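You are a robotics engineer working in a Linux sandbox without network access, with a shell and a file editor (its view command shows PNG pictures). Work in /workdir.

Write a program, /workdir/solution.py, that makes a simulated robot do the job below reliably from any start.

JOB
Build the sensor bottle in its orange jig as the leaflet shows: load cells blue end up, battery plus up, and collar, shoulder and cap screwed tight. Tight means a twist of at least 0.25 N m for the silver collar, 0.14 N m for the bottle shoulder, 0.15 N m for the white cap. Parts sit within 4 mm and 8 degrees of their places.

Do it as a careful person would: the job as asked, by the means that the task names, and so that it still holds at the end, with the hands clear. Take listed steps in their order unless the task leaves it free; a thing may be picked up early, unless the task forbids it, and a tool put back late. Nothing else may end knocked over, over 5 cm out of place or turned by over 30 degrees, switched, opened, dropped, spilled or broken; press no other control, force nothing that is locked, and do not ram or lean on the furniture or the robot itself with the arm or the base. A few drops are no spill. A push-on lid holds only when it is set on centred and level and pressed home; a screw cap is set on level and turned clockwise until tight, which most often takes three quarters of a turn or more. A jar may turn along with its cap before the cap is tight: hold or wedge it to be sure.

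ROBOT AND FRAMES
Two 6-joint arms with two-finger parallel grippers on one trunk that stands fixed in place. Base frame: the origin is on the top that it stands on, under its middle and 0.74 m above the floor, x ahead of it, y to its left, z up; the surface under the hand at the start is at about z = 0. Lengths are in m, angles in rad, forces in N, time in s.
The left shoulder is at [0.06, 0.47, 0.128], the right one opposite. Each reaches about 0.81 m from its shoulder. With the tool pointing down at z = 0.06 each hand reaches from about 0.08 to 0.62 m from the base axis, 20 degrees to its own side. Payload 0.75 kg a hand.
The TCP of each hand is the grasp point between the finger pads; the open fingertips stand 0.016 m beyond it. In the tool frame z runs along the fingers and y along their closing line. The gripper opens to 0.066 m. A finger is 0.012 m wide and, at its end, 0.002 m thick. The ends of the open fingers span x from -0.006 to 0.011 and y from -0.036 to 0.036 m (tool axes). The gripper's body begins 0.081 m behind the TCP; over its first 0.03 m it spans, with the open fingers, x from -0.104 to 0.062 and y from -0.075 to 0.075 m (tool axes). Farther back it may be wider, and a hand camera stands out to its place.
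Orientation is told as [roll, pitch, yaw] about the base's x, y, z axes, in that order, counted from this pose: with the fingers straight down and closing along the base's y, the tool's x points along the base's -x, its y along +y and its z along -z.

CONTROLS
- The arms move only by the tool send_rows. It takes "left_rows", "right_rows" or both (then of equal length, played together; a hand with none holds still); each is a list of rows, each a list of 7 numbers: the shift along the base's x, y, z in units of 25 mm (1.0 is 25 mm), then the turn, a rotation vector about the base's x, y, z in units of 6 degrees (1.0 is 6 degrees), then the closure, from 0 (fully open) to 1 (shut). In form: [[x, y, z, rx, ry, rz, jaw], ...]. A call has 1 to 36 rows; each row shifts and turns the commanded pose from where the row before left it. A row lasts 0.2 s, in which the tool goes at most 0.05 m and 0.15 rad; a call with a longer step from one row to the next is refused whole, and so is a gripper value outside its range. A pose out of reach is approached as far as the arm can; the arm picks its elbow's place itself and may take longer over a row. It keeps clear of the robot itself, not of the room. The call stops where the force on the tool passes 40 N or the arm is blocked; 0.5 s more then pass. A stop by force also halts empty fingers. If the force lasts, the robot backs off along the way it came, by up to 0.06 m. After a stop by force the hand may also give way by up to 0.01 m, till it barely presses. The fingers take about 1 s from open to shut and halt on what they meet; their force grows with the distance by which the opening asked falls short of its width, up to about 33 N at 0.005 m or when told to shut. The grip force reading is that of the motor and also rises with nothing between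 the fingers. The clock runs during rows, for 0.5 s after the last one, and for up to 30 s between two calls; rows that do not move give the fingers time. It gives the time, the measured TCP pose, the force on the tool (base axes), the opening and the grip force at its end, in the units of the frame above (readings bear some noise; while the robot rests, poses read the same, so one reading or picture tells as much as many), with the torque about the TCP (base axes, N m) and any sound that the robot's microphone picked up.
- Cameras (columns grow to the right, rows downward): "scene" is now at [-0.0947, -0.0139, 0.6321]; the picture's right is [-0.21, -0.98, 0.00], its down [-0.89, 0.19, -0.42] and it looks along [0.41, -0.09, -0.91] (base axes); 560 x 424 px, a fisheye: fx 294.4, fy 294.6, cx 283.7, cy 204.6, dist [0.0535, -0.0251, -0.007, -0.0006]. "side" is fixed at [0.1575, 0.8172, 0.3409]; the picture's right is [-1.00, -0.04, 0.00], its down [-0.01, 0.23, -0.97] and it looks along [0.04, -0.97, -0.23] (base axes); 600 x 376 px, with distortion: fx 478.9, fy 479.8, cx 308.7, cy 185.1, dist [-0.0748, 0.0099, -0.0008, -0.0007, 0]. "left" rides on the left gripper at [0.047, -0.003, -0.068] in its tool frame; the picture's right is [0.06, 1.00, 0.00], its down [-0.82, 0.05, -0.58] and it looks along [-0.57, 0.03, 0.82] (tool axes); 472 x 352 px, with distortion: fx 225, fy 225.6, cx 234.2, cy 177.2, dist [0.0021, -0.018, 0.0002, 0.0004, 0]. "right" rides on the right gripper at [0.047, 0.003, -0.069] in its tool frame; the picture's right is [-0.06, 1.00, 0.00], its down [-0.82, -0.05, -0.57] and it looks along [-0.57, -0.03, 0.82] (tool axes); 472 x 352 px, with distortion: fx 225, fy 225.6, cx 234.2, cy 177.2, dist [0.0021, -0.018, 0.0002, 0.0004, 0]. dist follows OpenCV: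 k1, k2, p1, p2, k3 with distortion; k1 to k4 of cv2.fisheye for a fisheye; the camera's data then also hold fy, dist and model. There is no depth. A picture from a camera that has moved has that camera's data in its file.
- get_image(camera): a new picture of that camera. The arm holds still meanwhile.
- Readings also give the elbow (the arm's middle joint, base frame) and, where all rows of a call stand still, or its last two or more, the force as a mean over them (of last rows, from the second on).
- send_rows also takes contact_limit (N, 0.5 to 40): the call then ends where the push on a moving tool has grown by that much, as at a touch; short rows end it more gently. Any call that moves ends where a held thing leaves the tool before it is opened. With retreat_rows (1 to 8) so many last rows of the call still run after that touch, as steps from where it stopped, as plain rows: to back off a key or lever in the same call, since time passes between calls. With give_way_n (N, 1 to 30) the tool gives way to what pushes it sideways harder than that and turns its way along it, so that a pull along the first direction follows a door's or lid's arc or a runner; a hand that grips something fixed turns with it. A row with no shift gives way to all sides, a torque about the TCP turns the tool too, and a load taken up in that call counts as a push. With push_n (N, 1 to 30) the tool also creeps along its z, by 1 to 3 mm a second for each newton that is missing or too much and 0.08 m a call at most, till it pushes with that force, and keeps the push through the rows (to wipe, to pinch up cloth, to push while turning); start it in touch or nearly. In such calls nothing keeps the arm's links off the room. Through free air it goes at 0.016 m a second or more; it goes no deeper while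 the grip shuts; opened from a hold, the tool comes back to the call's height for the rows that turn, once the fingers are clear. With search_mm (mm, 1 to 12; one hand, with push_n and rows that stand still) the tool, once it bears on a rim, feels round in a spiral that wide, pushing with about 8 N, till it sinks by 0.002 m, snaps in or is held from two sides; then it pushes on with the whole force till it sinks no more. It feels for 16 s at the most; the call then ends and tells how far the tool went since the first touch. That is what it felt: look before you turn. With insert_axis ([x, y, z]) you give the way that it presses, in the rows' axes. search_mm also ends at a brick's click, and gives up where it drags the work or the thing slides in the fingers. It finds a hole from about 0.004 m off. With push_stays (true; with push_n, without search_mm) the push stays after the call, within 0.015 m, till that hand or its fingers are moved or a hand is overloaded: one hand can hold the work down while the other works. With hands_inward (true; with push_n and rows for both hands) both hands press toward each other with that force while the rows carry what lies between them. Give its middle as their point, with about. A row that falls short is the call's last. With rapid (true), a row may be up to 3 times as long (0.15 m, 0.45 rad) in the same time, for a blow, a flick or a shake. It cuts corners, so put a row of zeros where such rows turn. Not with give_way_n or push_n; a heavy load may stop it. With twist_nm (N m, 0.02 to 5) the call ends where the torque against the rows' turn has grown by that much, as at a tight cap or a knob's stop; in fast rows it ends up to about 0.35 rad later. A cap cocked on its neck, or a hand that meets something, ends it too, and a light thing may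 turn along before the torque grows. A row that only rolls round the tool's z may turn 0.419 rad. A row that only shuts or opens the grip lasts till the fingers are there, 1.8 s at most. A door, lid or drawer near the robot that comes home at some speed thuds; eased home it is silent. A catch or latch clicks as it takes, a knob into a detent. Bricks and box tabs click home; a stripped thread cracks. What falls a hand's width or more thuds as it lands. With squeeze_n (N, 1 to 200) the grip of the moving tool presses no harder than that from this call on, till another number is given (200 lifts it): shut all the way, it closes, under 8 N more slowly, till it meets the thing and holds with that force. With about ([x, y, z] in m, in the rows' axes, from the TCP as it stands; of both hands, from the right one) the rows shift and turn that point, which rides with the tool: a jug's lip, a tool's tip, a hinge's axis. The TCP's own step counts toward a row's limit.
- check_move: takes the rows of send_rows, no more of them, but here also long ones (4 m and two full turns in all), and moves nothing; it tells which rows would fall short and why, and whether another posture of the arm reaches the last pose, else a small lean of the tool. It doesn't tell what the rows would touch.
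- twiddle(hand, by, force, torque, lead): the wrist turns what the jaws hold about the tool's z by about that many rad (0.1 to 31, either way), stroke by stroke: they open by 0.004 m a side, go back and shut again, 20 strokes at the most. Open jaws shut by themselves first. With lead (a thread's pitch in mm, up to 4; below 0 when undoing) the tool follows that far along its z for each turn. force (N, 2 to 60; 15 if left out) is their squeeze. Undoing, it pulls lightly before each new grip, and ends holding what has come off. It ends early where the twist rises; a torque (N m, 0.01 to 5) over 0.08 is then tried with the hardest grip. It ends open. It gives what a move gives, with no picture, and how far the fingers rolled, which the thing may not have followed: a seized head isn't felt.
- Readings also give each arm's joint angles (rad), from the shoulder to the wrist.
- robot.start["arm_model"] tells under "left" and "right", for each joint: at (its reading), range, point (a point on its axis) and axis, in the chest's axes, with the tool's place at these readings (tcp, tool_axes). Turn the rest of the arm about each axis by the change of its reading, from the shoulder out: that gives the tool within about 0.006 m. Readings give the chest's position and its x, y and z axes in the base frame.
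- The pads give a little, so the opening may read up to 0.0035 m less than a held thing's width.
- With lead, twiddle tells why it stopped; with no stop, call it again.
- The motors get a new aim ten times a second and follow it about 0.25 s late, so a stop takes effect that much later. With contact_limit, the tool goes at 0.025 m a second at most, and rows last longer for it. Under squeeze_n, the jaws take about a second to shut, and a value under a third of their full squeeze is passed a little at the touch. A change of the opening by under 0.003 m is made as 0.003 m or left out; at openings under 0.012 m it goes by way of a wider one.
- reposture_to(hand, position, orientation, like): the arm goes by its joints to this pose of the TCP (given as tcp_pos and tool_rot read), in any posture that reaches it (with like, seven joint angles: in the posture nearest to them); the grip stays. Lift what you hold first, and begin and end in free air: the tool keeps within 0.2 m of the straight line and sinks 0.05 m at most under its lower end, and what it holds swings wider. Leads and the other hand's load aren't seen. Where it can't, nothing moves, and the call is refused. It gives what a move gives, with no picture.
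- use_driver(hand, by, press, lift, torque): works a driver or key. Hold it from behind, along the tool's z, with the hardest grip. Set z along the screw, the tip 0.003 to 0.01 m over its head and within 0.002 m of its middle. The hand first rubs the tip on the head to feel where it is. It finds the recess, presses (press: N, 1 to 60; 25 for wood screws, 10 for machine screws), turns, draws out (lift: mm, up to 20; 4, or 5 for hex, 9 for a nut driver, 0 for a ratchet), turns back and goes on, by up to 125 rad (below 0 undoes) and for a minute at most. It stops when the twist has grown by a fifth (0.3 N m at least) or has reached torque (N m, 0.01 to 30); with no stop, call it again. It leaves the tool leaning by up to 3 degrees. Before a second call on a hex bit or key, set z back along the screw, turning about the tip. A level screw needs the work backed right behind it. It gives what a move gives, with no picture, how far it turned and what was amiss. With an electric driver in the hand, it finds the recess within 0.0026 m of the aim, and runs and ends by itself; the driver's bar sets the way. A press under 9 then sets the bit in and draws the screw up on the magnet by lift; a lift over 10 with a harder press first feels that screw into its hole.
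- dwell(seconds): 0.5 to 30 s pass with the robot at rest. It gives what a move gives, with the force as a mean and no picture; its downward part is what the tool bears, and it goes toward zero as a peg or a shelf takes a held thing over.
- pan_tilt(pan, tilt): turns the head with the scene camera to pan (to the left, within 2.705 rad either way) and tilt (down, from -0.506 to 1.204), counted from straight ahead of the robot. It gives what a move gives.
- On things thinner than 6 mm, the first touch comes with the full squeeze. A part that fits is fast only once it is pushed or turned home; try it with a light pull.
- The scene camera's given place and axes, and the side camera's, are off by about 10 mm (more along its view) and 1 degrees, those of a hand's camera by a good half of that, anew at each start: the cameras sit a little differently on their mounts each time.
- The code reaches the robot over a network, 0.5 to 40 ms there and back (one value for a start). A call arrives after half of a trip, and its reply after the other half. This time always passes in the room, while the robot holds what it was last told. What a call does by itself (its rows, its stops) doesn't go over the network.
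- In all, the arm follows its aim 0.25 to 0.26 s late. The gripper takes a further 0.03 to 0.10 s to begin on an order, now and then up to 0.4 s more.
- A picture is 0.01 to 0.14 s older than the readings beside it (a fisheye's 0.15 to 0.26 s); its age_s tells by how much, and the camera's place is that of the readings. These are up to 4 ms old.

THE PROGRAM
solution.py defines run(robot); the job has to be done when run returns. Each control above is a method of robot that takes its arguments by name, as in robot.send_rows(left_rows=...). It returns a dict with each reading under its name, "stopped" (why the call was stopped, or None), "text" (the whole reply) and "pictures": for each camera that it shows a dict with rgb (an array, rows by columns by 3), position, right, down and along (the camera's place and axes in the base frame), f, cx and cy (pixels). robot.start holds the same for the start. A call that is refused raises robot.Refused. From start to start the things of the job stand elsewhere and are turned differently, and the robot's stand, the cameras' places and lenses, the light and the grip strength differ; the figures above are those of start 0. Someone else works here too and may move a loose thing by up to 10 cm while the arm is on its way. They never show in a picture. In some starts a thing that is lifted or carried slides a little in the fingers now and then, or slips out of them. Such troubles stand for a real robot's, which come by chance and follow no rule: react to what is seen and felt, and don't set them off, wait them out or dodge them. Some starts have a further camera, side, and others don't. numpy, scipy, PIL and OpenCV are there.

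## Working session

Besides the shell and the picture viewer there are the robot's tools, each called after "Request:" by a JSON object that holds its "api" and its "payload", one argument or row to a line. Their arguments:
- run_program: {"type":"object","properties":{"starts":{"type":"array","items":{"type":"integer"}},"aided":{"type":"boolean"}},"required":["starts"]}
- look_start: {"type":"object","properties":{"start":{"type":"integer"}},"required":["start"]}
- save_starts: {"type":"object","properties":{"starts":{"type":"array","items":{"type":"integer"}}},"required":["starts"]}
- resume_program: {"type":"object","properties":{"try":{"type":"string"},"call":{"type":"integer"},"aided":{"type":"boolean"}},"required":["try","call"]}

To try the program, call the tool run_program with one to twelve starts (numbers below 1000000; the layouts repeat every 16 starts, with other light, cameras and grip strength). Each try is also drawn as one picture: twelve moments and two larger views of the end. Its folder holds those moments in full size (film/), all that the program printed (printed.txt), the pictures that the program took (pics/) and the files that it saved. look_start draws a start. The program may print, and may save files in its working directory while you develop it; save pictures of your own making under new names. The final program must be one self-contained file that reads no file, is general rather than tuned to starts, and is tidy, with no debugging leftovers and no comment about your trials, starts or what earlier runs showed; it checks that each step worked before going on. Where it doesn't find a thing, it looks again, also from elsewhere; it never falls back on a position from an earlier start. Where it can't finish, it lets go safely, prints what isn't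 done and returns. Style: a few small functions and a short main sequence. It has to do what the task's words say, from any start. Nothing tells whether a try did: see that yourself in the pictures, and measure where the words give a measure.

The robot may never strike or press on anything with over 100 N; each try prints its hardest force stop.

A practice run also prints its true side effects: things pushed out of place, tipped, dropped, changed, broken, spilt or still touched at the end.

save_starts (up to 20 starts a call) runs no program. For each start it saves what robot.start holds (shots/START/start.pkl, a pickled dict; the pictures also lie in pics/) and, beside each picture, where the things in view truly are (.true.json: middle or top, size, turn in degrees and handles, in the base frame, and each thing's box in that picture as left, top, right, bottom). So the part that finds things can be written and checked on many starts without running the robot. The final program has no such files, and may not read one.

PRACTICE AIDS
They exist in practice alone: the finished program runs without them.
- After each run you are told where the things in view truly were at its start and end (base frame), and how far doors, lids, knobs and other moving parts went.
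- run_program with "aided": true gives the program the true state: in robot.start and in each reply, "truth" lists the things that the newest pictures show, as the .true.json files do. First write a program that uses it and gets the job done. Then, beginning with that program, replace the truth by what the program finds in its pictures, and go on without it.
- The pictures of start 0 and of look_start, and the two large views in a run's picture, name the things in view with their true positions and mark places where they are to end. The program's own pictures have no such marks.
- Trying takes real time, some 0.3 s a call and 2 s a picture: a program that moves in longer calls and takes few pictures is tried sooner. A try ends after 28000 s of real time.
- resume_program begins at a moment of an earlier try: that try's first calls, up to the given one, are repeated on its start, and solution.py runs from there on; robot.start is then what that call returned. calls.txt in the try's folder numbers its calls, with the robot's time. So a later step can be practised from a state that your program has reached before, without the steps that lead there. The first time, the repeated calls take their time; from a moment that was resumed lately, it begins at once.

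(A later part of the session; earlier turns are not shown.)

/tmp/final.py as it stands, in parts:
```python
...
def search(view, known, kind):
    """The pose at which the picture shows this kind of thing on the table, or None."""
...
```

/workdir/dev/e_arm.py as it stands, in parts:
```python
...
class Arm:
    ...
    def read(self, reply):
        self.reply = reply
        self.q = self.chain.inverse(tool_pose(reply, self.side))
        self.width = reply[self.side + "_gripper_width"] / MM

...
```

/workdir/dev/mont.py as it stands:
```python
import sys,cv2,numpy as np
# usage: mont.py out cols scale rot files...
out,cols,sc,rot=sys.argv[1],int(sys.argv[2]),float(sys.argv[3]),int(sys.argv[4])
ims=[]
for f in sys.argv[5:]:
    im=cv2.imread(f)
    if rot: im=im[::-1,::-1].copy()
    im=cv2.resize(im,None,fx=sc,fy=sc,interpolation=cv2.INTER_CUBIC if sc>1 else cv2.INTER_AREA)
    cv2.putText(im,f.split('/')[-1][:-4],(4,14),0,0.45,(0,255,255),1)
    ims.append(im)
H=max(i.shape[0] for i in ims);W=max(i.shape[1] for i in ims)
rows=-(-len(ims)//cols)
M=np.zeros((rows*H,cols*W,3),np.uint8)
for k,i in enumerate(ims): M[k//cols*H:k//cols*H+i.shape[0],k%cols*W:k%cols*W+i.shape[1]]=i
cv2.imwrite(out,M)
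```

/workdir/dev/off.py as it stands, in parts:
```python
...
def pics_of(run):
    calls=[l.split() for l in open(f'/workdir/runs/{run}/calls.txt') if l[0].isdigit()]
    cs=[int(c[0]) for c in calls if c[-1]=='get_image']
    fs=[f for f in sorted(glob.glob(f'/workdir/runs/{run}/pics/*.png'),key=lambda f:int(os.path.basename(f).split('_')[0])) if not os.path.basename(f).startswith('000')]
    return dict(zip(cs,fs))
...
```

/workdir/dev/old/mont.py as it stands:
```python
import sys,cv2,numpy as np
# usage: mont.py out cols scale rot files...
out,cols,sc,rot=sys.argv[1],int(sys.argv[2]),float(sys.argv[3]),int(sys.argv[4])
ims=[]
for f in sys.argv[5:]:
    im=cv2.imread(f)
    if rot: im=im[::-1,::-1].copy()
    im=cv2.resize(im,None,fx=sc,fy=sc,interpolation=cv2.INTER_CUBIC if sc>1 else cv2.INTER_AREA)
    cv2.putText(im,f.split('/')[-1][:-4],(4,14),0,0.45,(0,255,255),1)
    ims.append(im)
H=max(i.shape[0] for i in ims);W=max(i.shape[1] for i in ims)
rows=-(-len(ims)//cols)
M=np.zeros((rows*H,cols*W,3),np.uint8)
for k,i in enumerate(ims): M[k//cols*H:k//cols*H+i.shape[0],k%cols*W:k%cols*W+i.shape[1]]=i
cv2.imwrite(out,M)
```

View /workdir/runs/087_start142/film.png

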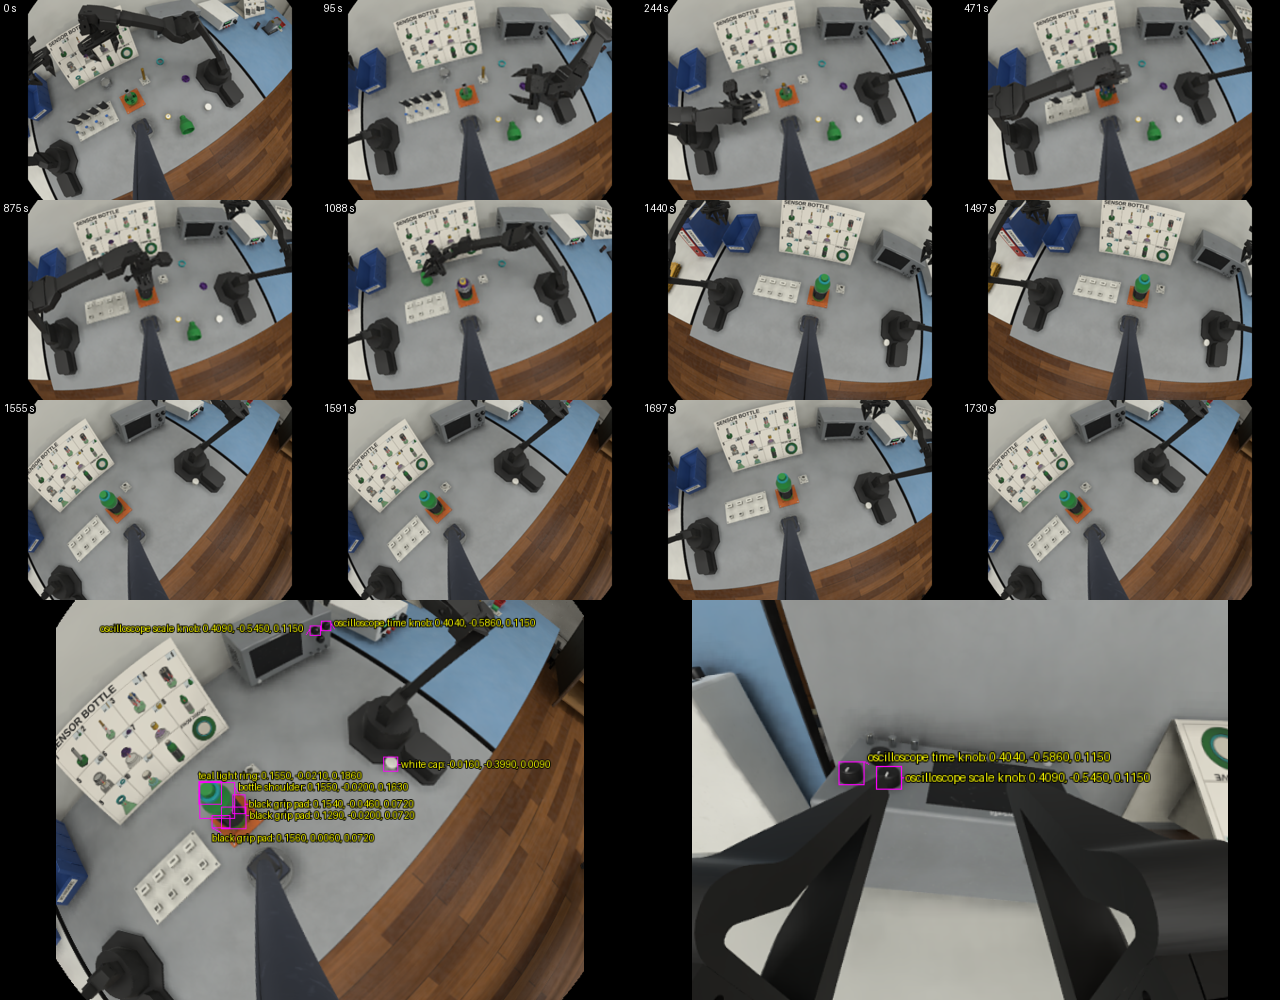

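```bash
cd /workdir/runs/087_start142; tail -90 calls.txt | awk '{printf "%s:%s:%s ", $1,int($2),substr($4,1,4)}'; echo; ls pics/*.png | sed 's/pics\///; s/.png//' | sort -n | tail -36 | tr '\n' ' '
```

```text
1328:1555:get_ 1329:1555:get_ 1330:1561:send 1331:1561:get_ 1332:1563:send 1333:1563:get_ 1334:1569:send 1335:1570:send 1336:1575:send 1337:1575:get_ 1338:1577:send 1339:1581:send 1340:1582:pan_ 1341:1583:dwel 1342:1583:get_ 1343:1586:pan_ 1344:1587:dwel 1345:1587:get_ 1346:1589:pan_ 1347:1590:dwel 1348:1590:get_ 1349:1591:get_ 1350:1591:get_ 1351:1597:send 1352:1597:get_ 1353:1599:send 1354:1599:get_ 1355:1601:send 1356:1601:get_ 1357:1606:send 1358:1610:send 1359:1610:get_ 1360:1615:send 1361:1615:get_ 1362:1621:send 1363:1621:get_ 1364:1626:send 1365:1628:send 1366:1636:send 1367:1637:send 1368:1637:get_ 1369:1638:send 1370:1646:send 1371:1647:send 1372:1648:pan_ 1373:1649:dwel 1374:1649:get_ 1375:1652:pan_ 1376:1653:dwel 1377:1653:get_ 1378:1655:pan_ 1379:1656:dwel 1380:1656:get_ 1381:1657:get_ 1382:1657:get_ 1383:1663:send 1384:1663:get_ 1385:1665:send 1386:1665:get_ 1387:1669:send 1388:1669:get_ 1389:1676:send 1390:1680:send 1391:1681:get_ 1392:1682:send 1393:1688:send 1394:1688:get_ 1395:1690:send 1396:1694:send 1397:1696:pan_ 1398:1697:dwel 1399:1697:get_ 1400:1699:pan_ 1401:1700:dwel 1402:1700:get_ 1403:1702:pan_ 1404:1703:dwel 1405:1703:get_ 1406:1704:get_ 1407:1704:get_ 1408:1710:send 1409:1710:get_ 1410:1712:send 1411:1712:get_ 1412:1718:send 1413:1719:send 1414:1724:send 1415:1724:get_ 1416:1725:send 1417:1730:send 
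1384_scene 1385_left 1386_right 1388_left 1390_left 1394_right 1399_scene 1402_scene 1405_scene 1406_left 1407_right 1409_left 1411_left 1413_left 1416_right 1418_right 1420_right 1425_left 1431_scene 1434_scene 1437_scene 1438_left 1439_right 1441_left 1443_left 1445_left 1448_right 1451_right 1456_scene 1459_scene 1462_scene 1463_left 1464_right 1466_left 1468_left 1472_right 
```

```bash
cd /workdir/runs/087_start142; python - <<'E'
exec(open('/workdir/dev/off.py').read())
P=pics_of('087_start142')
T={int(l.split()[0]):float(l.split()[1]) for l in open('/workdir/runs/087_start142/calls.txt') if l[0].isdigit()}
print([(c,int(T[c]),os.path.basename(f)[:-4]) for c,f in P.items() if 1300<T[c]<1500])
E
```

```text
[(1151, 1320, '1207_right'), (1179, 1352, '1236_scene'), (1182, 1358, '1239_right'), (1186, 1362, '1243_right'), (1197, 1375, '1254_right'), (1202, 1378, '1259_right'), (1235, 1401, '1292_right'), (1243, 1408, '1300_right'), (1247, 1416, '1304_scene'), (1250, 1424, '1307_right'), (1254, 1428, '1311_right'), (1259, 1437, '1316_scene'), (1262, 1440, '1319_scene'), (1265, 1444, '1322_scene'), (1266, 1444, '1323_left'), (1267, 1444, '1324_right'), (1270, 1454, '1327_left'), (1276, 1470, '1333_scene'), (1279, 1473, '1336_scene'), (1282, 1477, '1339_scene'), (1283, 1477, '1340_left'), (1284, 1477, '1341_right'), (1287, 1484, '1344_right'), (1292, 1493, '1349_scene'), (1295, 1496, '1352_scene')]
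```

```bash
cd /workdir/runs/087_start142/pics; python /workdir/dev/mont.py /tmp/m.png 3 0.95 0 1304_scene.png 1307_right.png 1311_right.png 1316_scene.png 1327_left.png 1344_right.png; sed -n 1247,1258p ../calls.txt
```

```text
1247 1416.2 s get_image
1248 1418.8 s send_rows
1249 1424.4 s send_rows
1250 1424.4 s get_image
1251 1426.8 s send_rows
1252 1427.5 s send_rows
1253 1428.4 s send_rows
1254 1428.4 s get_image
1255 1429.7 s send_rows
1256 1435.4 s send_rows
1257 1436.4 s pan_tilt
1258 1437.4 s dwell
```

View /tmp/m.png

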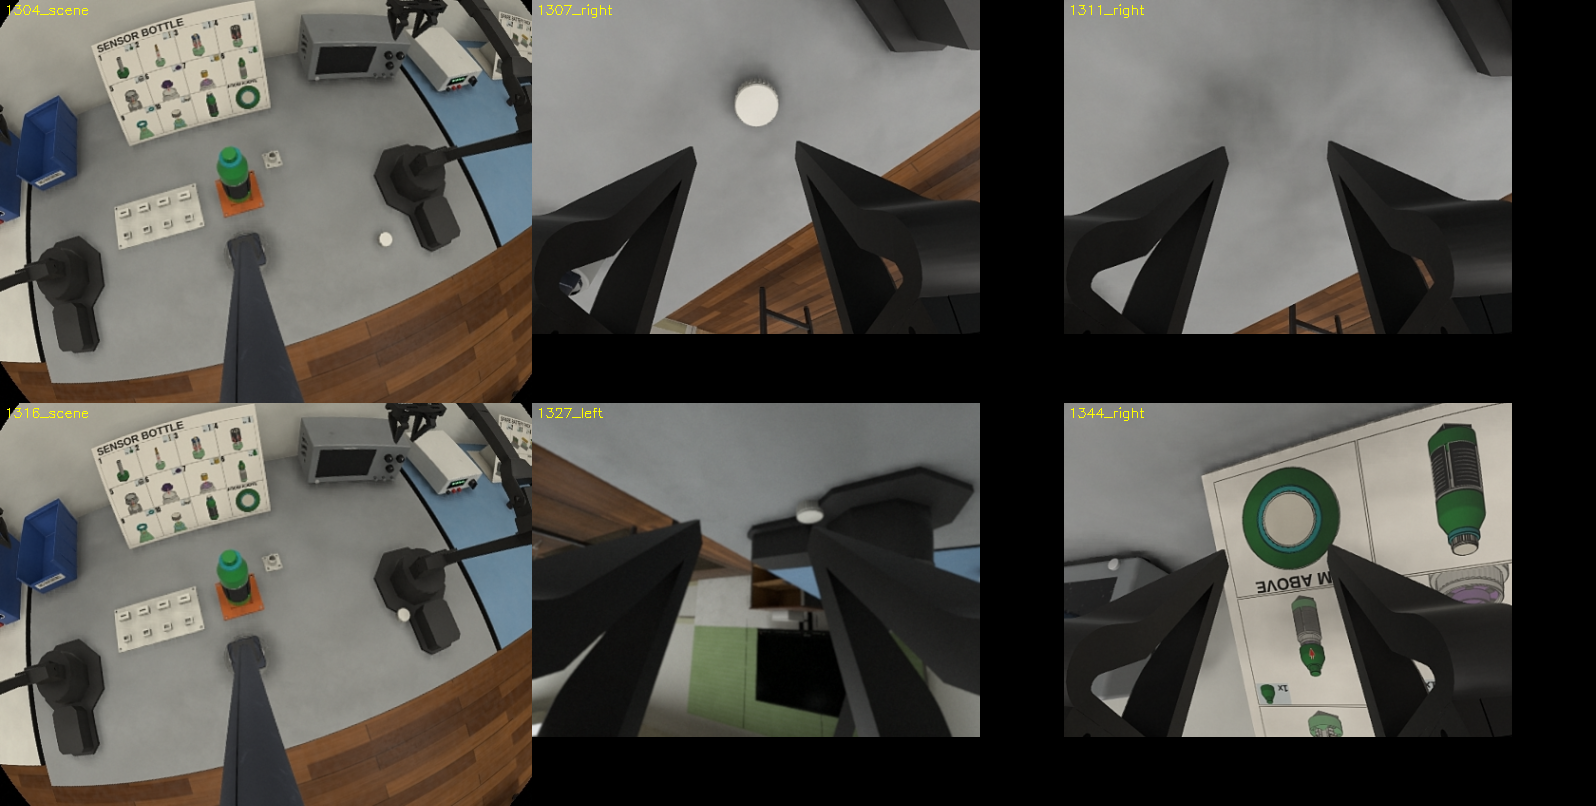

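```bash
cd /workdir/dev; grep -ln "check_move" *.py old/*.py; for f in $(grep -ln "check_move" t*.py); do echo "== $f"; cat $f | head -60; done; python - <<'E'
import pickle
s=pickle.load(open('/workdir/shots/3/start.pkl','rb'))
print(s['arm_model']['right'])
E
```

```text
t10.py
== t10.py


def run(robot):
    bench = Bench(robot)
    for arm in bench.arms:
        arm.follow([np.r_[arm.q[0], PARKED[1:]], PARKED])
    rng, out = np.random.default_rng(1), []
    arm = bench.arms[1]
    for width in (40, 58):
        arm.grip(width)
        n = 0
        while n < 400:
            az, lean, side, yaw = rng.uniform(-20, 130) * DEG, rng.uniform(-10, 55) * DEG, rng.uniform(-30, 30) * DEG, rng.uniform(-180, 180) * DEG
            if rng.random() < 0.5: yaw = rng.choice([0, np.pi]) + rng.normal() * 0.2; side *= 0.3
            z = rng.uniform(0.012, 0.06)
            R = pose(turn=Z * az) @ pose(turn=Y * lean) @ pose(turn=X * side) @ pose(turn=Z * yaw) @ pose(turn=TOOL_DOWN)
            out_dir = pose(turn=Z * az)[:3, 0]
            Ts = [pose(arm.chain.shoulder * [1, 1, 0] + out_dir * r + Z * z) @ R for r in np.arange(0.2, 0.085, -0.004)]
            qs = [arm.chain.inverse(T) for T in Ts]
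            if qs[0] is None or qs[0][4] > 2.19 or abs(qs[0][5]) > 2.9: continue
            n += 1
            poses = [arm.command(arm.q + arm.lead)] + [arm.chain.forward(a) for a in np.linspace(arm.q, qs[0], 8)[1:-1]] + Ts
            rows = [[*(gap(a, b) / arm.ROW), arm.jaw] for a, b in zip(poses, poses[1:])]
            try:
                r = robot.check_move(**{arm.side + "_rows": rows})
                out.append((width, az, lean, side, yaw, poses, qs, r["text"]))
            except robot.Refused as e:
                print(e)
    pickle.dump(out, open("checks.pkl", "wb"))
    print(out[0][-1])
{'at': [1.05959, 0.3536, 0.0, 0.8861, 0.00157, 1.92318, 1.05278], 'range': [[-3.05433, 3.05433], [-1.81514, 1.22173], [0.0, 0.0], [0.03491, 3.10669], [-3.05433, 3.05433], [-1.8326, 2.19911], [-3.05433, 3.05433]], 'point': [[0.06, -0.47, -0.048], [0.06, -0.47, 0.0], [0.06, -0.47, 0.0], [0.1381, -0.3307, 0.2609], [0.2307, -0.1657, 0.3259], [0.2769, -0.0832, 0.3584], [0.2757, -0.0851, 0.2537]], 'axis': [[0.0, 0.0, 1.0], [-0.8722, 0.4892, 0.0], [0.0, 0.0, 0.0], [-0.8722, 0.4892, 0.0], [0.4626, 0.8248, 0.3251], [-0.8724, 0.4887, 0.0015], [-0.0117, -0.0178, -0.9998]], 'slides': [False, False, False, False, False, False, False], 'tcp': [0.2747, -0.0868, 0.1587], 'tool_axes': [[-0.9999, -0.0065, 0.011], [-0.0067, 0.9998, -0.0177], [-0.0109, -0.0178, -0.9998]]}
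```

```bash
cd /workdir; f=$(ls runs/*/checks.pkl | tail -1); echo $f; python - "$f" <<'E'
import pickle,sys,re,numpy as np
out=pickle.load(open(sys.argv[1],'rb'))
print(out[0][-1][:900])
R=[]
for w,az,lean,side,yaw,poses,qs,text in out:
    m=re.search(r'[Rr]ows? (\d+)',text)
    k=int(m.group(1)) if m else len(poses)
    if k<=8: continue
    T=poses[min(k-1,len(poses)-1)]
    R.append((np.hypot(T[0,3]-0.06,T[1,3]+0.47)*1000,T[2,3]*1000,w,np.degrees(az),np.degrees(lean),np.degrees(side),np.degrees(yaw),text[:110].replace('\n',' ')))
R.sort()
for r in [r for r in R if r[1]<28][:12]: print(*["%.0f"%x for x in r[:7]],r[7])
E
```

```text
runs/047_start37/checks.pkl
right hand would fall short: row 21, 22, 23, 24, 25, 26, 27, 28, 29, 30, 31, 32, 33, 34, 35 (row 21: the arm would meet the robot's body; short by 0.003 m and 0.0 rad; no clear posture reaches the last pose from here)
100 19 58 89 54 -27 160 right hand would fall short: row 33, 34, 35 (row 33: the arm would meet the robot's body; short by 0.006 m and
104 14 58 94 51 6 -14 right hand would fall short: row 32, 33, 34, 35 (row 32: the arm would meet the robot's body; short by 0.006 m
108 12 58 48 43 3 5 right hand would fall short: row 31, 32, 33, 34, 35 (row 31: the arm would meet the robot's body; short by 0.0
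108 14 58 58 45 2 -158 right hand would fall short: row 31, 32, 33, 34, 35 (row 31: the arm would meet the robot's body; short by 0.0
112 13 58 50 47 -3 12 right hand would fall short: row 30, 31, 32, 33, 34, 35 (row 30: the arm would meet the robot's body; short by
112 18 58 19 46 -6 -5 right hand would fall short: row 30, 31, 32, 33, 34, 35 (row 30: the arm would meet the robot's body; short by
112 21 58 76 45 -15 2 right hand would fall short: row 30, 31, 32, 33, 34, 35 (row 30: the arm would meet the robot's body; short by
112 17 58 -16 42 -3 3 right hand would fall short: row 30, 31, 32, 33, 34, 35 (row 30: the arm would meet the robot's body; short by
112 15 58 112 51 -6 165 right hand would fall short: row 30, 31, 32, 33, 34, 35 (row 30: the arm would meet the robot's body; short by
116 26 58 49 28 -6 5 right hand would fall short: row 29, 30, 31, 32, 33, 34, 35 (row 29: the arm would meet the robot's body; shor
116 13 40 51 27 -2 7 right hand would fall short: row 29, 30, 31, 32, 33, 34, 35 (row 29: the arm would meet the robot's body; shor
116 23 40 24 45 -7 -4 right hand would fall short: row 29, 30, 31, 32, 33, 34, 35 (row 29: the arm would meet the robot's body; shor
```

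```bash
cd /workdir; cmp solution.py dev/old/final_v3.py && echo same; wc solution.py; python -m py_compile solution.py && echo compiles; grep -nE "open\(|truth|pickle|imwrite|\.save|np\.load|start [0-9]|run 0|trial|debug|TODO" solution.py | head -20; ls -d */ | tail -20
```

```text
same
 1675  9852 75711 solution.py
compiles
__pycache__/
dev/
pics/
runs/
shots/
start0/
surveys/
```

```bash
cd /workdir; tail -n 120 solution.py
```

```text
# ---------------------------------------------------------------- setbacks

def set_aside(bench, arm, places):
    """Puts the held part into the one of these places that is easiest to reach."""
    eases = {place: best_grasp(Space(bench, arm), place, arm.held.grip) for place in places}
    place = min(eases, key=lambda place: eases[place][0])
    if eases[place][1] is None:
        raise Setback(f"there is no place to put the {arm.held.kind} down")
    deliver(bench, arm, place, eases[place][1])


def free_hand(bench, arm, places):
    """Lifts the hand, puts down what it carries, and parks it."""
    part = arm.held
    if part and (part.place or not holds(arm)):
        arm.held = None
        arm.grip(max(part.grip.gape, arm.width + 5))
    if not bench.parked(arm):
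        with suppress(Setback):
            arm.go(raised(arm.tool, 0.025), 4)
        if arm.held:
            set_aside(bench, arm, places(bench, part))
        bench.park(arm)


def look_in(bench, part, place):
    """Looks from several sides whether the part is in or on this place."""
    part.T = place.T
    for arm in bench.arms:
        for q in viewpoints(bench, arm, place.hover[:3, 3], 2):
            bench.travel(arm, q)
            if spot(bench, arm, part, IN_SOCKET, 10, 0.6):
                part.place = place if near(place.T, part.T) else Place(part.T, place.depth, place.holder)
                part.T = part.place.T
                return True
        bench.park(arm)
    return False


def recover(bench, part):
    """Frees the hands after a setback, and finds out where the part is now."""
    for arm in bench.arms:
        part.mishaps += [(arm, part.grip)] * (not bench.parked(arm))
        free_hand(bench, arm, stopovers)
    if part.turns or any(look_in(bench, part, place) for place in part.last_places if place.holder):
        return
    if part.kind not in LOOKS:
        raise Setback(f"the {part.kind} is lost")
    find(bench, part.kind, part)


def install(bench, part, target):
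    """Brings the part to its place and fastens it, by as many legs and tries as it takes."""
    setback = None
    for _ in range(8):
        try:
            if setback:
                recover(bench, part)
                setback = None
            if part.place is not target:
                carry(bench, part, Planner(bench, part).first_leg(target))
            if part.place is target:
                return tighten(bench, part) if target.twist else None
        except Setback as error:
            setback = error
    raise setback or Setback(f"the {part.kind} does not get to its place")


# ---------------------------------------------------------------- the job

def frame_slots(frame):
    """The places for the weight, the load cells and the pads."""
    floor = raised(frame.T, 0.0265)
    slots = {"weight": [Place(floor, 0.0995, frame, drop=0.006)]}
    for kind, radius, margin in (("cell", CELL_RADIUS, 0.015), ("pad", PAD_RADIUS, 0.012)):
        seats = [floor @ turn @ pose(X * radius * MM) for turn in QUARTERS]
        slots[kind] = [Place(T, 0.0155, frame, T[:3, 0] * 0.03, 0.005, margin) for T in seats]
    return slots


STACK = [
    ("collar", 0.1225, 0.016, "frame", dict(thread=(0.25, 3, 0.005))),
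    ("board", 0.1416, 0.005, "collar", {}),
    ("battery", 0.1434, 0.011, "board", {}),
    ("shoulder", 0.1295, 0.0375, "collar", dict(thread=(0.14, 2, 0.006), way_out=Z * 0.004)),
    ("ring", 0.1817, 0.021, "shoulder", {}),
    ("cap", 0.1967, 0.006, "shoulder", dict(thread=(0.15, 2, 0.006))),
]


def build(bench, to_do):
    """Does the leaflet's steps in their order, and strikes each off the list."""
    frame = bench.one("frame")
    bench.slots = frame_slots(frame)
    for kind in bench.slots:
        while bench.free(bench.slots[kind]):
            install(bench, *next_pair(bench, kind))
        to_do.remove(kind)
    for kind, height, depth, holder, extras in STACK:
        part = find(bench, kind, *bench.all(kind))
        install(bench, part, Place(raised(frame.T, height), depth, bench.one(holder), **extras))
        to_do.remove(kind)


def run(robot):
    bench, to_do = Bench(robot), ["weight", "cell", "pad", *(step[0] for step in STACK)]
    try:
        for arm in bench.arms:
            arm.reposture(np.r_[arm.q[0], PARKED[1:]])
            arm.follow([PARKED])
        survey(bench)
        for arm in bench.arms:
            calibrate(bench, arm)
        build(bench, to_do)
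    except Setback as setback:
        print(f"Stopped, as {setback}.  Not done: {', '.join(to_do)}.")
    for arm, places in product(bench.arms, (stopovers, table_places)):
        with suppress(Setback):
            free_hand(bench, arm, places)
```

```bash
cd /workdir; ls runs | tail -20; grep -n "^def \|^class \|^# ---" solution.py | sed -n 1,200p
```

```text
083_start127
083_start128
083_start129
083_start130
083_start131
084_start126
085_start126
086_start126
087_start132
087_start133
087_start134
087_start135
087_start136
087_start137
087_start138
087_start139
087_start140
087_start141
087_start142
087_start147
28:# ---------------------------------------------------------------- poses
30:def pose(shift=(0, 0, 0), turn=(0, 0, 0)):
38:def inv(T):
42:def apply(T, points):
46:def rotvec(R):
50:def gap(A, B):
55:def moved(T, step):
60:def norm(v):
64:def unit(v):
68:def raised(T, height):
72:def angle_about(axis, a, b):
77:def tool_pose(reading, side):
82:class Chain:
155:# ---------------------------------------------------------------- fitting models to pictures
167:def tint(rgb):
178:class Mesh:
209:class Body:
217:class View:
254:def first_hits(rays, corners):
273:def outline(view, bodies, spacing=2.5):
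307:def edge_normals(view, T, points, along):
314:def edge_evidence(view, pixels, normals, sides, reach):
335:def pose_slopes(view, T, seen, pixels, normals):
342:def slide_into_place(view, body, edges, reach):
364:def nearest_edges(view, pixels, normals, sides, reach):
377:def refine(view, body, edges, reach):
399:def fit(view, bodies, reach=12):
409:def best_fit(view, mesh, guesses, cov, reach, others=()):
419:# ---------------------------------------------------------------- shapes (in millimetres)
421:def lathe(profile, stuff, at=(0, 0), steps=48):
431:def loft(lower, upper, stuff):
438:def rectangle(x, y, z, length, width):
442:def block(x, y, length, width, bottom, top, stuff):
446:def placed(faces, T):
450:def finger_section(width, z):
456:def finger_faces(width):
460:def knuckle_faces(width):
466:def mirrored(faces):
470:def pad_faces():
482:def slot_faces(cell, pad, top):
487:def frame_faces():
496:def rack_faces():
527:# ---------------------------------------------------------------- where a hand truly is
529:class Calibration:
588:def both(R):
593:def lever_arm(offset):
600:def spread(shift, turn, axes=np.eye(3)):
606:def wobble(camera):
612:# ---------------------------------------------------------------- moving an arm
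614:class Setback(Exception):
618:class Arm:
772:# ---------------------------------------------------------------- keeping clear of things
774:class Thing:
788:def mesh_of(kind):
793:def cloud_of(kind, spacing):
798:def hand_cloud(width):
807:class Space:
877:def strain(q):
885:# ---------------------------------------------------------------- choosing arms and grips
887:class Grip:
894:def grips(width, gape, height, holds, sides=(0,), alike=15, off_axis=0, cost=0):
928:class Place:
942:def best_grasp(space, place, grip):
968:def free_spots(bench, part, count=5):
983:def table_places(bench, part):
990:def stopovers(bench, part):
1000:class Planner:
1041:def next_pair(bench, kind):
1052:# ---------------------------------------------------------------- searching a picture
1058:def likeness(view, stuff):
1074:def uncovered(view, things):
1085:def candidates(view, known, faces, stuffs, rests, furniture=False):
1113:def turns(first, last, step, rest=pose()):
1139:def whole(kind):
1146:def search(view, known, kind):
1159:# ---------------------------------------------------------------- the bench
1161:class Bench:
1221:def viewpoints(bench, arm, target, count):
1239:def overview(bench, pan):
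1253:def look_round(bench, middles=()):
1268:def survey(bench):
1281:def find(bench, kind, part=None):
1299:def find_mount(arm, views):
1311:def calibrate(bench, arm):
1331:# ---------------------------------------------------------------- taking and putting
1340:def in_fingers(arm, scale=1.0):
1346:def spot(bench, arm, part, doubt, reach, needed=0.45):
1362:def pinch(arm, part, grasp):
1372:def holds(arm):
1376:def feel_hold(arm):
1381:def back_out(arm, place):
1388:def lookout(bench, arm, tool):
1398:def take(bench, arm, part, grasp):
1415:def line_up(bench, arm, place, scale=0.5):
1427:def find_swivel(bench, arm):
1438:def peck(bench, arm, place, offset):
1450:def put(bench, arm, place):
1465:def let_go(arm, place):
1472:def near(A, B):
1477:def check_seat(bench, arm, part, T):
1486:def deliver(bench, arm, place, grasp):
1499:def carry(bench, part, leg):
1505:# ---------------------------------------------------------------- screwing
1507:def turn_stroke(arm, place):
1528:def grip_afresh(bench, arm, part):
1537:def tighten(bench, part):
1557:# ---------------------------------------------------------------- setbacks
1559:def set_aside(bench, arm, places):
1568:def free_hand(bench, arm, places):
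1582:def look_in(bench, part, place):
1596:def recover(bench, part):
1608:def install(bench, part, target):
1625:# ---------------------------------------------------------------- the job
1627:def frame_slots(frame):
1647:def build(bench, to_do):
1661:def run(robot):
```

```bash
cd /workdir; sed -n 1503,1556p solution.py; ls runs/087_start132; for d in runs/087_*; do echo "== $d"; cat $d/printed.txt | tail -5; done; sed -n 1,5p runs/087_start132/calls.txt; grep -c . runs/087_start132/calls.txt
```

```text
# ---------------------------------------------------------------- screwing

def turn_stroke(arm, place):
    """Leans lightly on the held part and turns it clockwise, till the wrist is at its end or the part
    resists with well over the needed twist.  Returns whether it has resisted.

    The median of all its twist readings is the friction of wrist and thread.
    """
    part, extra = arm.held, [0, 0]
    arm.send([arm.lead + arm.joints(raised(arm.tool, -4 * MM))])
    while arm.spin * (arm.q[5] + arm.lead[5]) < 2.75:
        before = arm.q[5]
        gently = len(extra) < 4 or extra[-1] > 0.05 or part.turns > place.turns - 0.1
        arm.roll(2 * DEG if gently else 10 * DEG)
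        feel_hold(arm)
        part.turns += arm.spin * (arm.q[5] - before) / (2 * np.pi)
        part.twists.append(arm.twist)
        extra.append(arm.twist - np.median([0.12] * 5 + part.twists))
        if min(extra[-2:]) > place.twist + 0.07 or extra[-1] > place.twist + 0.2:
            return True
    return False


def grip_afresh(bench, arm, part):
    """Winds the wrist back, and takes a centred grip on the part where it sits."""
    q = arm.joints(raised(part.T, 0.02) @ part.grip.grasps[0])
    bench.travel(arm, np.r_[q[:5], -2.7 * arm.spin])
    spot(bench, arm, part, SEATED, 6)
    part.T = pose(part.T[:3, 3])
    pinch(arm, part, pose(turn=Z * angle_about(Z, Y, arm.tool[:3, 1])) @ part.grip.grasps[0])


def tighten(bench, part):
    """Screws the part down stroke by stroke.  It is tight when it resists twice in a row at the same spot."""
    place, part.grip, resists, tight = part.place, GRIPS[part.kind][0], False, False
    eases = {space.arm: best_grasp(space, place, part.grip) for space in Planner(bench, part).spaces}
    arm = min(eases, key=lambda arm: eases[arm][0] + 0.3 * bench.parked(arm))
    bench.park(bench.other(arm))
    arm.grip(part.grip.gape)
    while not tight:
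        if part.turns > place.turns + 4:
            raise Setback(f"the {part.kind} does not get tight")
        grip_afresh(bench, arm, part)
        before, resisted = part.turns, resists
        resists = turn_stroke(arm, place)
        tight = resisted and resists and part.turns - before < 0.07
        let_go(arm, Place(part.T, 0))
        part.T = raised(place.T, -place.sink * min(part.turns / place.turns, 1))
    if part.turns < 0.7 * place.turns:
        raise Setback(f"the {part.kind} jams on its thread")


calls.txt
film
film.png
pics
printed.txt
solution.py
== runs/087_start132
== runs/087_start133
== runs/087_start134
== runs/087_start135
== runs/087_start136
== runs/087_start137
== runs/087_start138
== runs/087_start139
== runs/087_start140
== runs/087_start141
== runs/087_start142
Stopped, as the cap is not where it was.  Not done: cap.
== runs/087_start147
1 1.4 s reposture_to
2 3.9 s send_rows
3 5.5 s reposture_to
4 8.0 s send_rows
5 9.4 s pan_tilt
1653
```

```bash
cd /workdir; ls -lt dev/t*.py | head -12; grep -lE "undo|back|break" runs/*/printed.txt | tail -20; ls runs | sed 's/_start.*//' | uniq -c | tail -30
```

```text
-rw-r--r-- 1 agent agent  909 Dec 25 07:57 dev/tR.py
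-rw-r--r-- 1 agent agent  150 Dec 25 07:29 dev/tC.py
-rw-r--r-- 1 agent agent  875 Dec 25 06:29 dev/tS.py
-rw-r--r-- 1 agent agent  846 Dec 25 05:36 dev/t22.py
-rw-r--r-- 1 agent agent 3637 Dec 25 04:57 dev/t21.py
-rw-r--r-- 1 agent agent 2545 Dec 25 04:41 dev/t17.py
-rw-r--r-- 1 agent agent 4694 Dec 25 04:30 dev/t20.py
-rw-r--r-- 1 agent agent 1329 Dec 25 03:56 dev/t19.py
-rw-r--r-- 1 agent agent 2628 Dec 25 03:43 dev/t18.py
-rw-r--r-- 1 agent agent 3083 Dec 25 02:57 dev/t16.py
-rw-r--r-- 1 agent agent 2449 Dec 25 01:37 dev/t15.py
-rw-r--r-- 1 agent agent 1869 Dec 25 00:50 dev/t14.py
runs/018_start0/printed.txt
runs/019_start0/printed.txt
runs/027_start0/printed.txt
runs/029_start0/printed.txt
runs/030_start0/printed.txt
runs/031_start0/printed.txt
runs/034_start1/printed.txt
runs/034_start4/printed.txt
runs/036_start2/printed.txt
runs/036_start3/printed.txt
runs/038_start2/printed.txt
runs/058_start107/printed.txt
runs/059_start107/printed.txt
runs/060_start107/printed.txt
runs/061_start107/printed.txt
runs/062_start107/printed.txt
runs/064_start107/printed.txt
runs/067_start107/printed.txt
runs/074_start107/printed.txt
runs/075_start107/printed.txt
      1 058
      1 059
      1 060
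      1 061
      1 062
      1 063
      1 064
      1 065
      1 066
      1 067
      1 068
      1 069
      1 070
      1 071
      1 072
      1 073
      1 074
      1 075
      1 076
      1 077
      1 078
      1 079
      1 080
      4 081
      1 082
     10 083
      1 084
      1 085
      1 086
     12 087
```

```bash
cd /workdir; cat dev/build.sh; cat dev/z_debug.py | head -200; sed -n 612,772p solution.py
```

```text
#!/bin/bash
# build.sh [extra files]
cd /workdir/dev; cat [a-k]_*.py "$@" > /workdir/solution.py
python -m py_compile /workdir/solution.py


# ================================================================ development hooks
import pickle, time, os
np.set_printoptions(precision=1, suppress=True, linewidth=200)
DBG = dict(calls=0, n=0, t0=time.time(), truth=None)
LOG = open("log.txt", "w")
def fmt(a):
    if isinstance(a, np.ndarray) and a.shape == (6,): return "[%s mm %s deg]" % (np.round(a[:3] / MM, 1), np.round(a[3:] / DEG, 1))
    if isinstance(a, (float, np.floating)): return "%.2f" % a
    return str(a)
def log(*a):
    LOG.write("%4d " % DBG["calls"] + " ".join(fmt(x) for x in a) + "\n"); LOG.flush()
def overlay(view, bodies, sc=2):
    im = np.clip(255 * (np.clip(view.rgb, 0, 255) / 255) ** 0.8, 0, 255).astype(np.uint8)[..., ::-1]
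    im = cv2.resize(im, None, fx=sc, fy=sc, interpolation=cv2.INTER_CUBIC)
    for k, (b, e) in enumerate([x for x in zip(bodies, outline(view, bodies, 4)) if x[1] is not None]):
        for u in view.project(apply(b.T, e[0])) if len(e[0]) else []:
            u = (u + .5) * sc - .5
            cv2.circle(im, (int(round(u[0])), int(round(u[1]))), 1, [(0, 255, 255), (255, 0, 255), (255, 255, 0), (0, 0, 255)][k % 4], -1)
    return im if view.fisheye else im[::-1, ::-1].copy()
def note(tag, view=None, bodies=None, *a):
    if view is not None:
        os.makedirs("ov", exist_ok=True)
        cv2.imwrite("ov/%04d%s.jpg" % (DBG["calls"], a[0] if tag == "search" else ""), overlay(view, bodies))
        a = a + tuple("%.2f/%d" % (b.match, b.count) for b in bodies if b.cov is not None)
    log(tag, *a)
class Spy:
    def __init__(self, robot):
        self.robot, self.start, self.Refused = robot, robot.start, robot.Refused
        DBG["truth"] = robot.start.get("truth")
    def __getattr__(self, name):
        if name.startswith("__"): raise AttributeError(name)
        f = getattr(self.robot, name)
        def call(**kw):
            r = f(**kw); DBG["calls"] += 1
            if name == "get_image" and r.get("truth"): DBG["truth"] = r["truth"]
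            if r.get("stopped"): log("STOPPED", name, r["stopped"])
            for k in r:
                if k not in self.start and k not in ("truth", "taken") and "mean force" not in k and "joints allow" not in k: log("EXTRA", name, k, str(r[k])[:200])
            for line in r.get("text", "").splitlines():
                if any(w in line.lower() for w in ("sound", "heard", "thud", "crack", "click")): log("SOUND", line[:200])
            return r
        return call
def truth(word, near=None):
    T = DBG["truth"] or []
    T = T["things"] if isinstance(T, dict) else T
    L = [t for t in T if word in t["name"]]
    if near is not None: L = sorted(L, key=lambda t: norm(np.array(t["centre"]) - near))[:1]
    return [(t["centre"], t.get("yaw"), t.get("tilt")) for t in L]
def checkpoint(bench, tag):
    robot = bench.robot
    bench.robot = None
    for a in bench.arms: a.robot = None
    def plain(x):
        if isinstance(x, (Thing, Arm, Calibration, Chain, Bench, Place, Grip)):
            if id(x) not in ids:
                ids[id(x)] = len(objs); objs.append(None)
                objs[ids[id(x)]] = (type(x).__name__, {k: plain(v) for k, v in x.__dict__.items() if k != "mesh"})
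            return ("@", ids[id(x)])
        if isinstance(x, list): return [plain(v) for v in x if not isinstance(v, tuple)]
        if isinstance(x, dict): return {k: plain(v) for k, v in x.items()}
        return x
    ids, objs = {}, []
    plain(bench)
    pickle.dump((DBG["calls"], objs), open("state_%d.pkl" % DBG["calls"], "wb"))
    bench.robot = robot
    for a in bench.arms: a.robot = robot
    log("=== checkpoint", tag, "real %.0f s" % (time.time() - DBG["t0"]))
def restore(path, robot):
    DBG["calls"], objs = pickle.load(open(path, "rb"))
    made = [globals()[n].__new__(globals()[n]) for n, _ in objs]
    def live(x):
        if isinstance(x, tuple) and len(x) == 2 and isinstance(x[0], str) and x[0] == "@": return made[x[1]]
        if isinstance(x, list): return [live(v) for v in x]
        if isinstance(x, dict): return {k: live(v) for k, v in x.items()}
        return x
    for m, (n, d) in zip(made, objs):
        m.__dict__.update({k: live(v) for k, v in d.items()})
        if n == "Thing": m.mesh = mesh_of(m.kind)
        if n in ("Arm", "Bench"): m.robot = robot
    return made[0]
def describe(leg, target):
    arm, grip, take, put, place = leg
    return "%s w%.0f t%d -> %s" % (arm.side, grip.width, grip.tilt, "direct" if place is target else "%s %s" % (np.round(place.T[:2, 3] / MM).astype(int), "up" if place.T[2, 2] > 0.5 else "lying"))
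# ---------------------------------------------------------------- moving an arm

class Setback(Exception):
    """A step did not work out."""


class Arm:
    """One arm.  Each joint sags and trails its command by a dead band; the moves make up for both."""

    SAG = np.array([0, 39, 30, 80, 60, 0]) / 1000
    BAND = np.array([4, 10, 8, 3, 3.3, 4.4]) / 1000
    ROW = np.r_[[25 * MM] * 3, [6 * DEG] * 3]
    OPEN = 66

    def __init__(self, robot, side):
        self.robot, self.side, self.chain = robot, side, Chain(robot.start, side)
        self.read(robot.start)
        self.lead, self.bias, self.jaw, self.held = np.zeros(6), np.zeros(6), 0.0, None
        self.spin = np.sign(self.chain.axes[5] @ self.chain.tool[:3, 2])
        self.told_mount = inv(tool_pose(robot.start, side)) @ View(robot.start["pictures"][side]).T
        self.calibration = Calibration(self.chain, self.told_mount)

    @property
    def tool(self):
        return self.calibration.tool(self.q)

    def read(self, reply):
        self.reply = reply
        self.q = self.chain.inverse(tool_pose(reply, self.side))
        self.width = reply[self.side + "_gripper_width"] / MM

    def call(self, control, **arguments):
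        try:
            self.read(control(**arguments))
        except self.robot.Refused as refusal:
            raise Setback(f"a move was refused: {refusal}") from refusal

    def command(self, aim):
        """The pose to command so that the arm, sagging, comes to these joint angles."""
        return self.chain.forward(aim + self.SAG * self.chain.levers(aim) + self.bias)

    def send(self, aims):
        """Commands these joint angles in turn.  Returns why the arm stopped short, if it did."""
        rows = []
        for a, b in pairwise(self.command(aim) for aim in [self.q + self.lead, *aims]):
            step = gap(a, b) / self.ROW
            count = int(max(norm(step[:3]) / 1.95, norm(step[3:]) / 1.4)) + 1
            rows += [[*(step / count), self.jaw]] * count
        for i in range(0, len(rows), 36):
            self.call(self.robot.send_rows, **{self.side + "_rows": rows[i:i + 36]})
            if self.reply["stopped"] or "out of reach" in self.reply["text"]:
                self.lead = np.zeros(6)
                return self.reply["stopped"] or "out of reach"
        self.lead = aims[-1] - self.q
        return None

    def reposture(self, q):
        """Goes to these joint angles by the joints, however the elbow is bent now."""
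        T = self.command(q)
        angles = Rotation.from_matrix(T[:3, :3] @ TOOL_DOWN).as_euler("xyz")
        self.call(self.robot.reposture_to, hand=self.side, position=T[:3, 3].tolist(),
                  orientation=angles.tolist(), like=np.insert(q, 2, 0).tolist())
        self.lead = q - self.q

    def follow(self, path, stride=35):
        """Goes through these joint angles, by so many millimetres a row at the most."""
        aims, q, lead = [], self.q, np.clip(self.lead, -self.BAND, self.BAND)
        for goal in path:
            lead = np.where(np.abs(goal - q) > 0.7 * self.BAND + 0.002, np.sign(goal - q) * self.BAND, lead)
            rows = int(self.sweep(q, goal) / (stride * MM) * 1.4) + 1
            shares = np.linspace(0, 1, rows + 1)[1:]
            shares = 0.6 * shares + 0.4 * (1 - np.cos(np.pi * shares)) / 2
            aims += [q + lead + (goal - q) * share for share in shares]
            q = goal
        stopped = self.send(aims)
        lead = np.clip(self.lead, -self.BAND, self.BAND)
        self.lead, self.bias = lead, 0.9 * (self.bias + self.lead - lead)
        if stopped:
            raise Setback(f"the {self.side} arm stopped: {stopped}")

    def sweep(self, a, b):
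        """How far the hand travels between two postures; a turn counts as at a 0.27 m radius."""
        steps = [gap(p, q) for p, q in pairwise(map(self.chain.forward, np.linspace(a, b, 5)))]
        return 4 * max(max(norm(step[:3]), 0.27 * norm(step[3:])) for step in steps)

    def joints(self, goal):
        q = self.calibration.joints(goal)
        if q is None:
            raise Setback(f"out of the {self.side} arm's reach")
        return q

    def go(self, goal, within=3, stride=12):
        """Takes the tool straight to this pose, till it is within so many millimetres."""
        for _ in range(4):
            start = self.tool
            step = gap(start, goal)
            if norm(step[:3]) < within * MM and norm(step[3:]) < 0.4 * within * DEG:
                return
            legs = int(norm(step[:3]) / 0.03) + 1
            self.follow([self.joints(moved(start, step * (i + 1) / legs)) for i in range(legs)], stride)

    def lower(self, goal, point=(0, 0, 0), within=0.4):
        """Comes down on this pose in small steps, steering the given point of the tool, till it is
        there or stands on something.  Returns how far above the pose it has stopped.

        The joints that lower the hand never turn back, so only the first has a dead band to cross.
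        """
        spot = apply(goal, point)
        slopes = self.chain.jacobian(self.q, spot)
        swing, pressing = slopes[:3, 0], -slopes[2] @ self.lead - np.abs(slopes[2]) @ self.BAND
        for i in range(40):
            tool = self.tool
            miss, turn = spot - apply(tool, point), gap(tool, goal)[3:]
            if miss[2] > -within * MM or pressing > 8 * MM:
                break
            aside, drop = miss @ unit(swing), np.clip(-0.35 * miss[2], 0.8 * MM, 6 * MM)
            if abs(aside) > within * MM and miss[2] > -2.5 * MM and i < 16:
                drop = 0
            along = np.clip(0.7 * (miss * [1, 1, 0] - aside * unit(swing)), -0.5 * drop, 0.5 * drop)
            turn *= 0.5 * (miss[2] < -5 * MM and norm(turn) > 0.7 * DEG)
            aim = self.lead + self.joints(moved(tool @ pose(point), np.r_[along - Z * drop, turn]) @ inv(pose(point)))
            lead = np.clip(aim[0] - self.q[0], -0.007, 0.007)
            if abs(aside) > 0.75 * within * MM:
                aim[0] += 0.5 * aside / norm(swing) + np.sign(aside) * max(0, 0.003 - np.sign(aside) * lead)
            else:
                aim[0] -= 0.3 * lead
            if self.send([aim]):
                break
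            sunk = apply(tool, point)[2] - apply(self.tool, point)[2]
            pressing = max(min(pressing, 0), pressing + drop - 1.15 * max(sunk, 0))
        return apply(self.tool, point)[2] - spot[2]

    def roll(self, angle):
        """Turns the wrist alone, clockwise as seen from above."""
        steps = np.linspace(0, angle, int(abs(angle) / 0.14) + 2)[1:]
        self.send([self.q + self.lead + np.eye(6)[5] * self.spin * step for step in steps])

    @property
    def twist(self):
        return self.reply[self.side + "_wrist_torque"][2]

    def grip(self, width):
        """Sets the opening in millimetres."""
        self.jaw = float(np.clip(1 - width / self.OPEN, 0, 1))
        self.send([self.q + self.lead] * 3)

    def look(self):
        """A picture from the hand's camera, which is placed where the calibration puts it."""
        view = View(self.robot.get_image(camera=self.side)["pictures"][self.side])
        view.T = self.tool @ self.calibration.mount
        if self.held:
            self.held.T = self.tool @ self.held.in_hand
        return view

    @property
    def fingers(self):
        """The fingers as the hand's camera sees them."""
        return Body(Mesh(finger_faces(self.width) + knuckle_faces(self.width)), inv(self.calibration.mount))


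# ---------------------------------------------------------------- keeping clear of things
```

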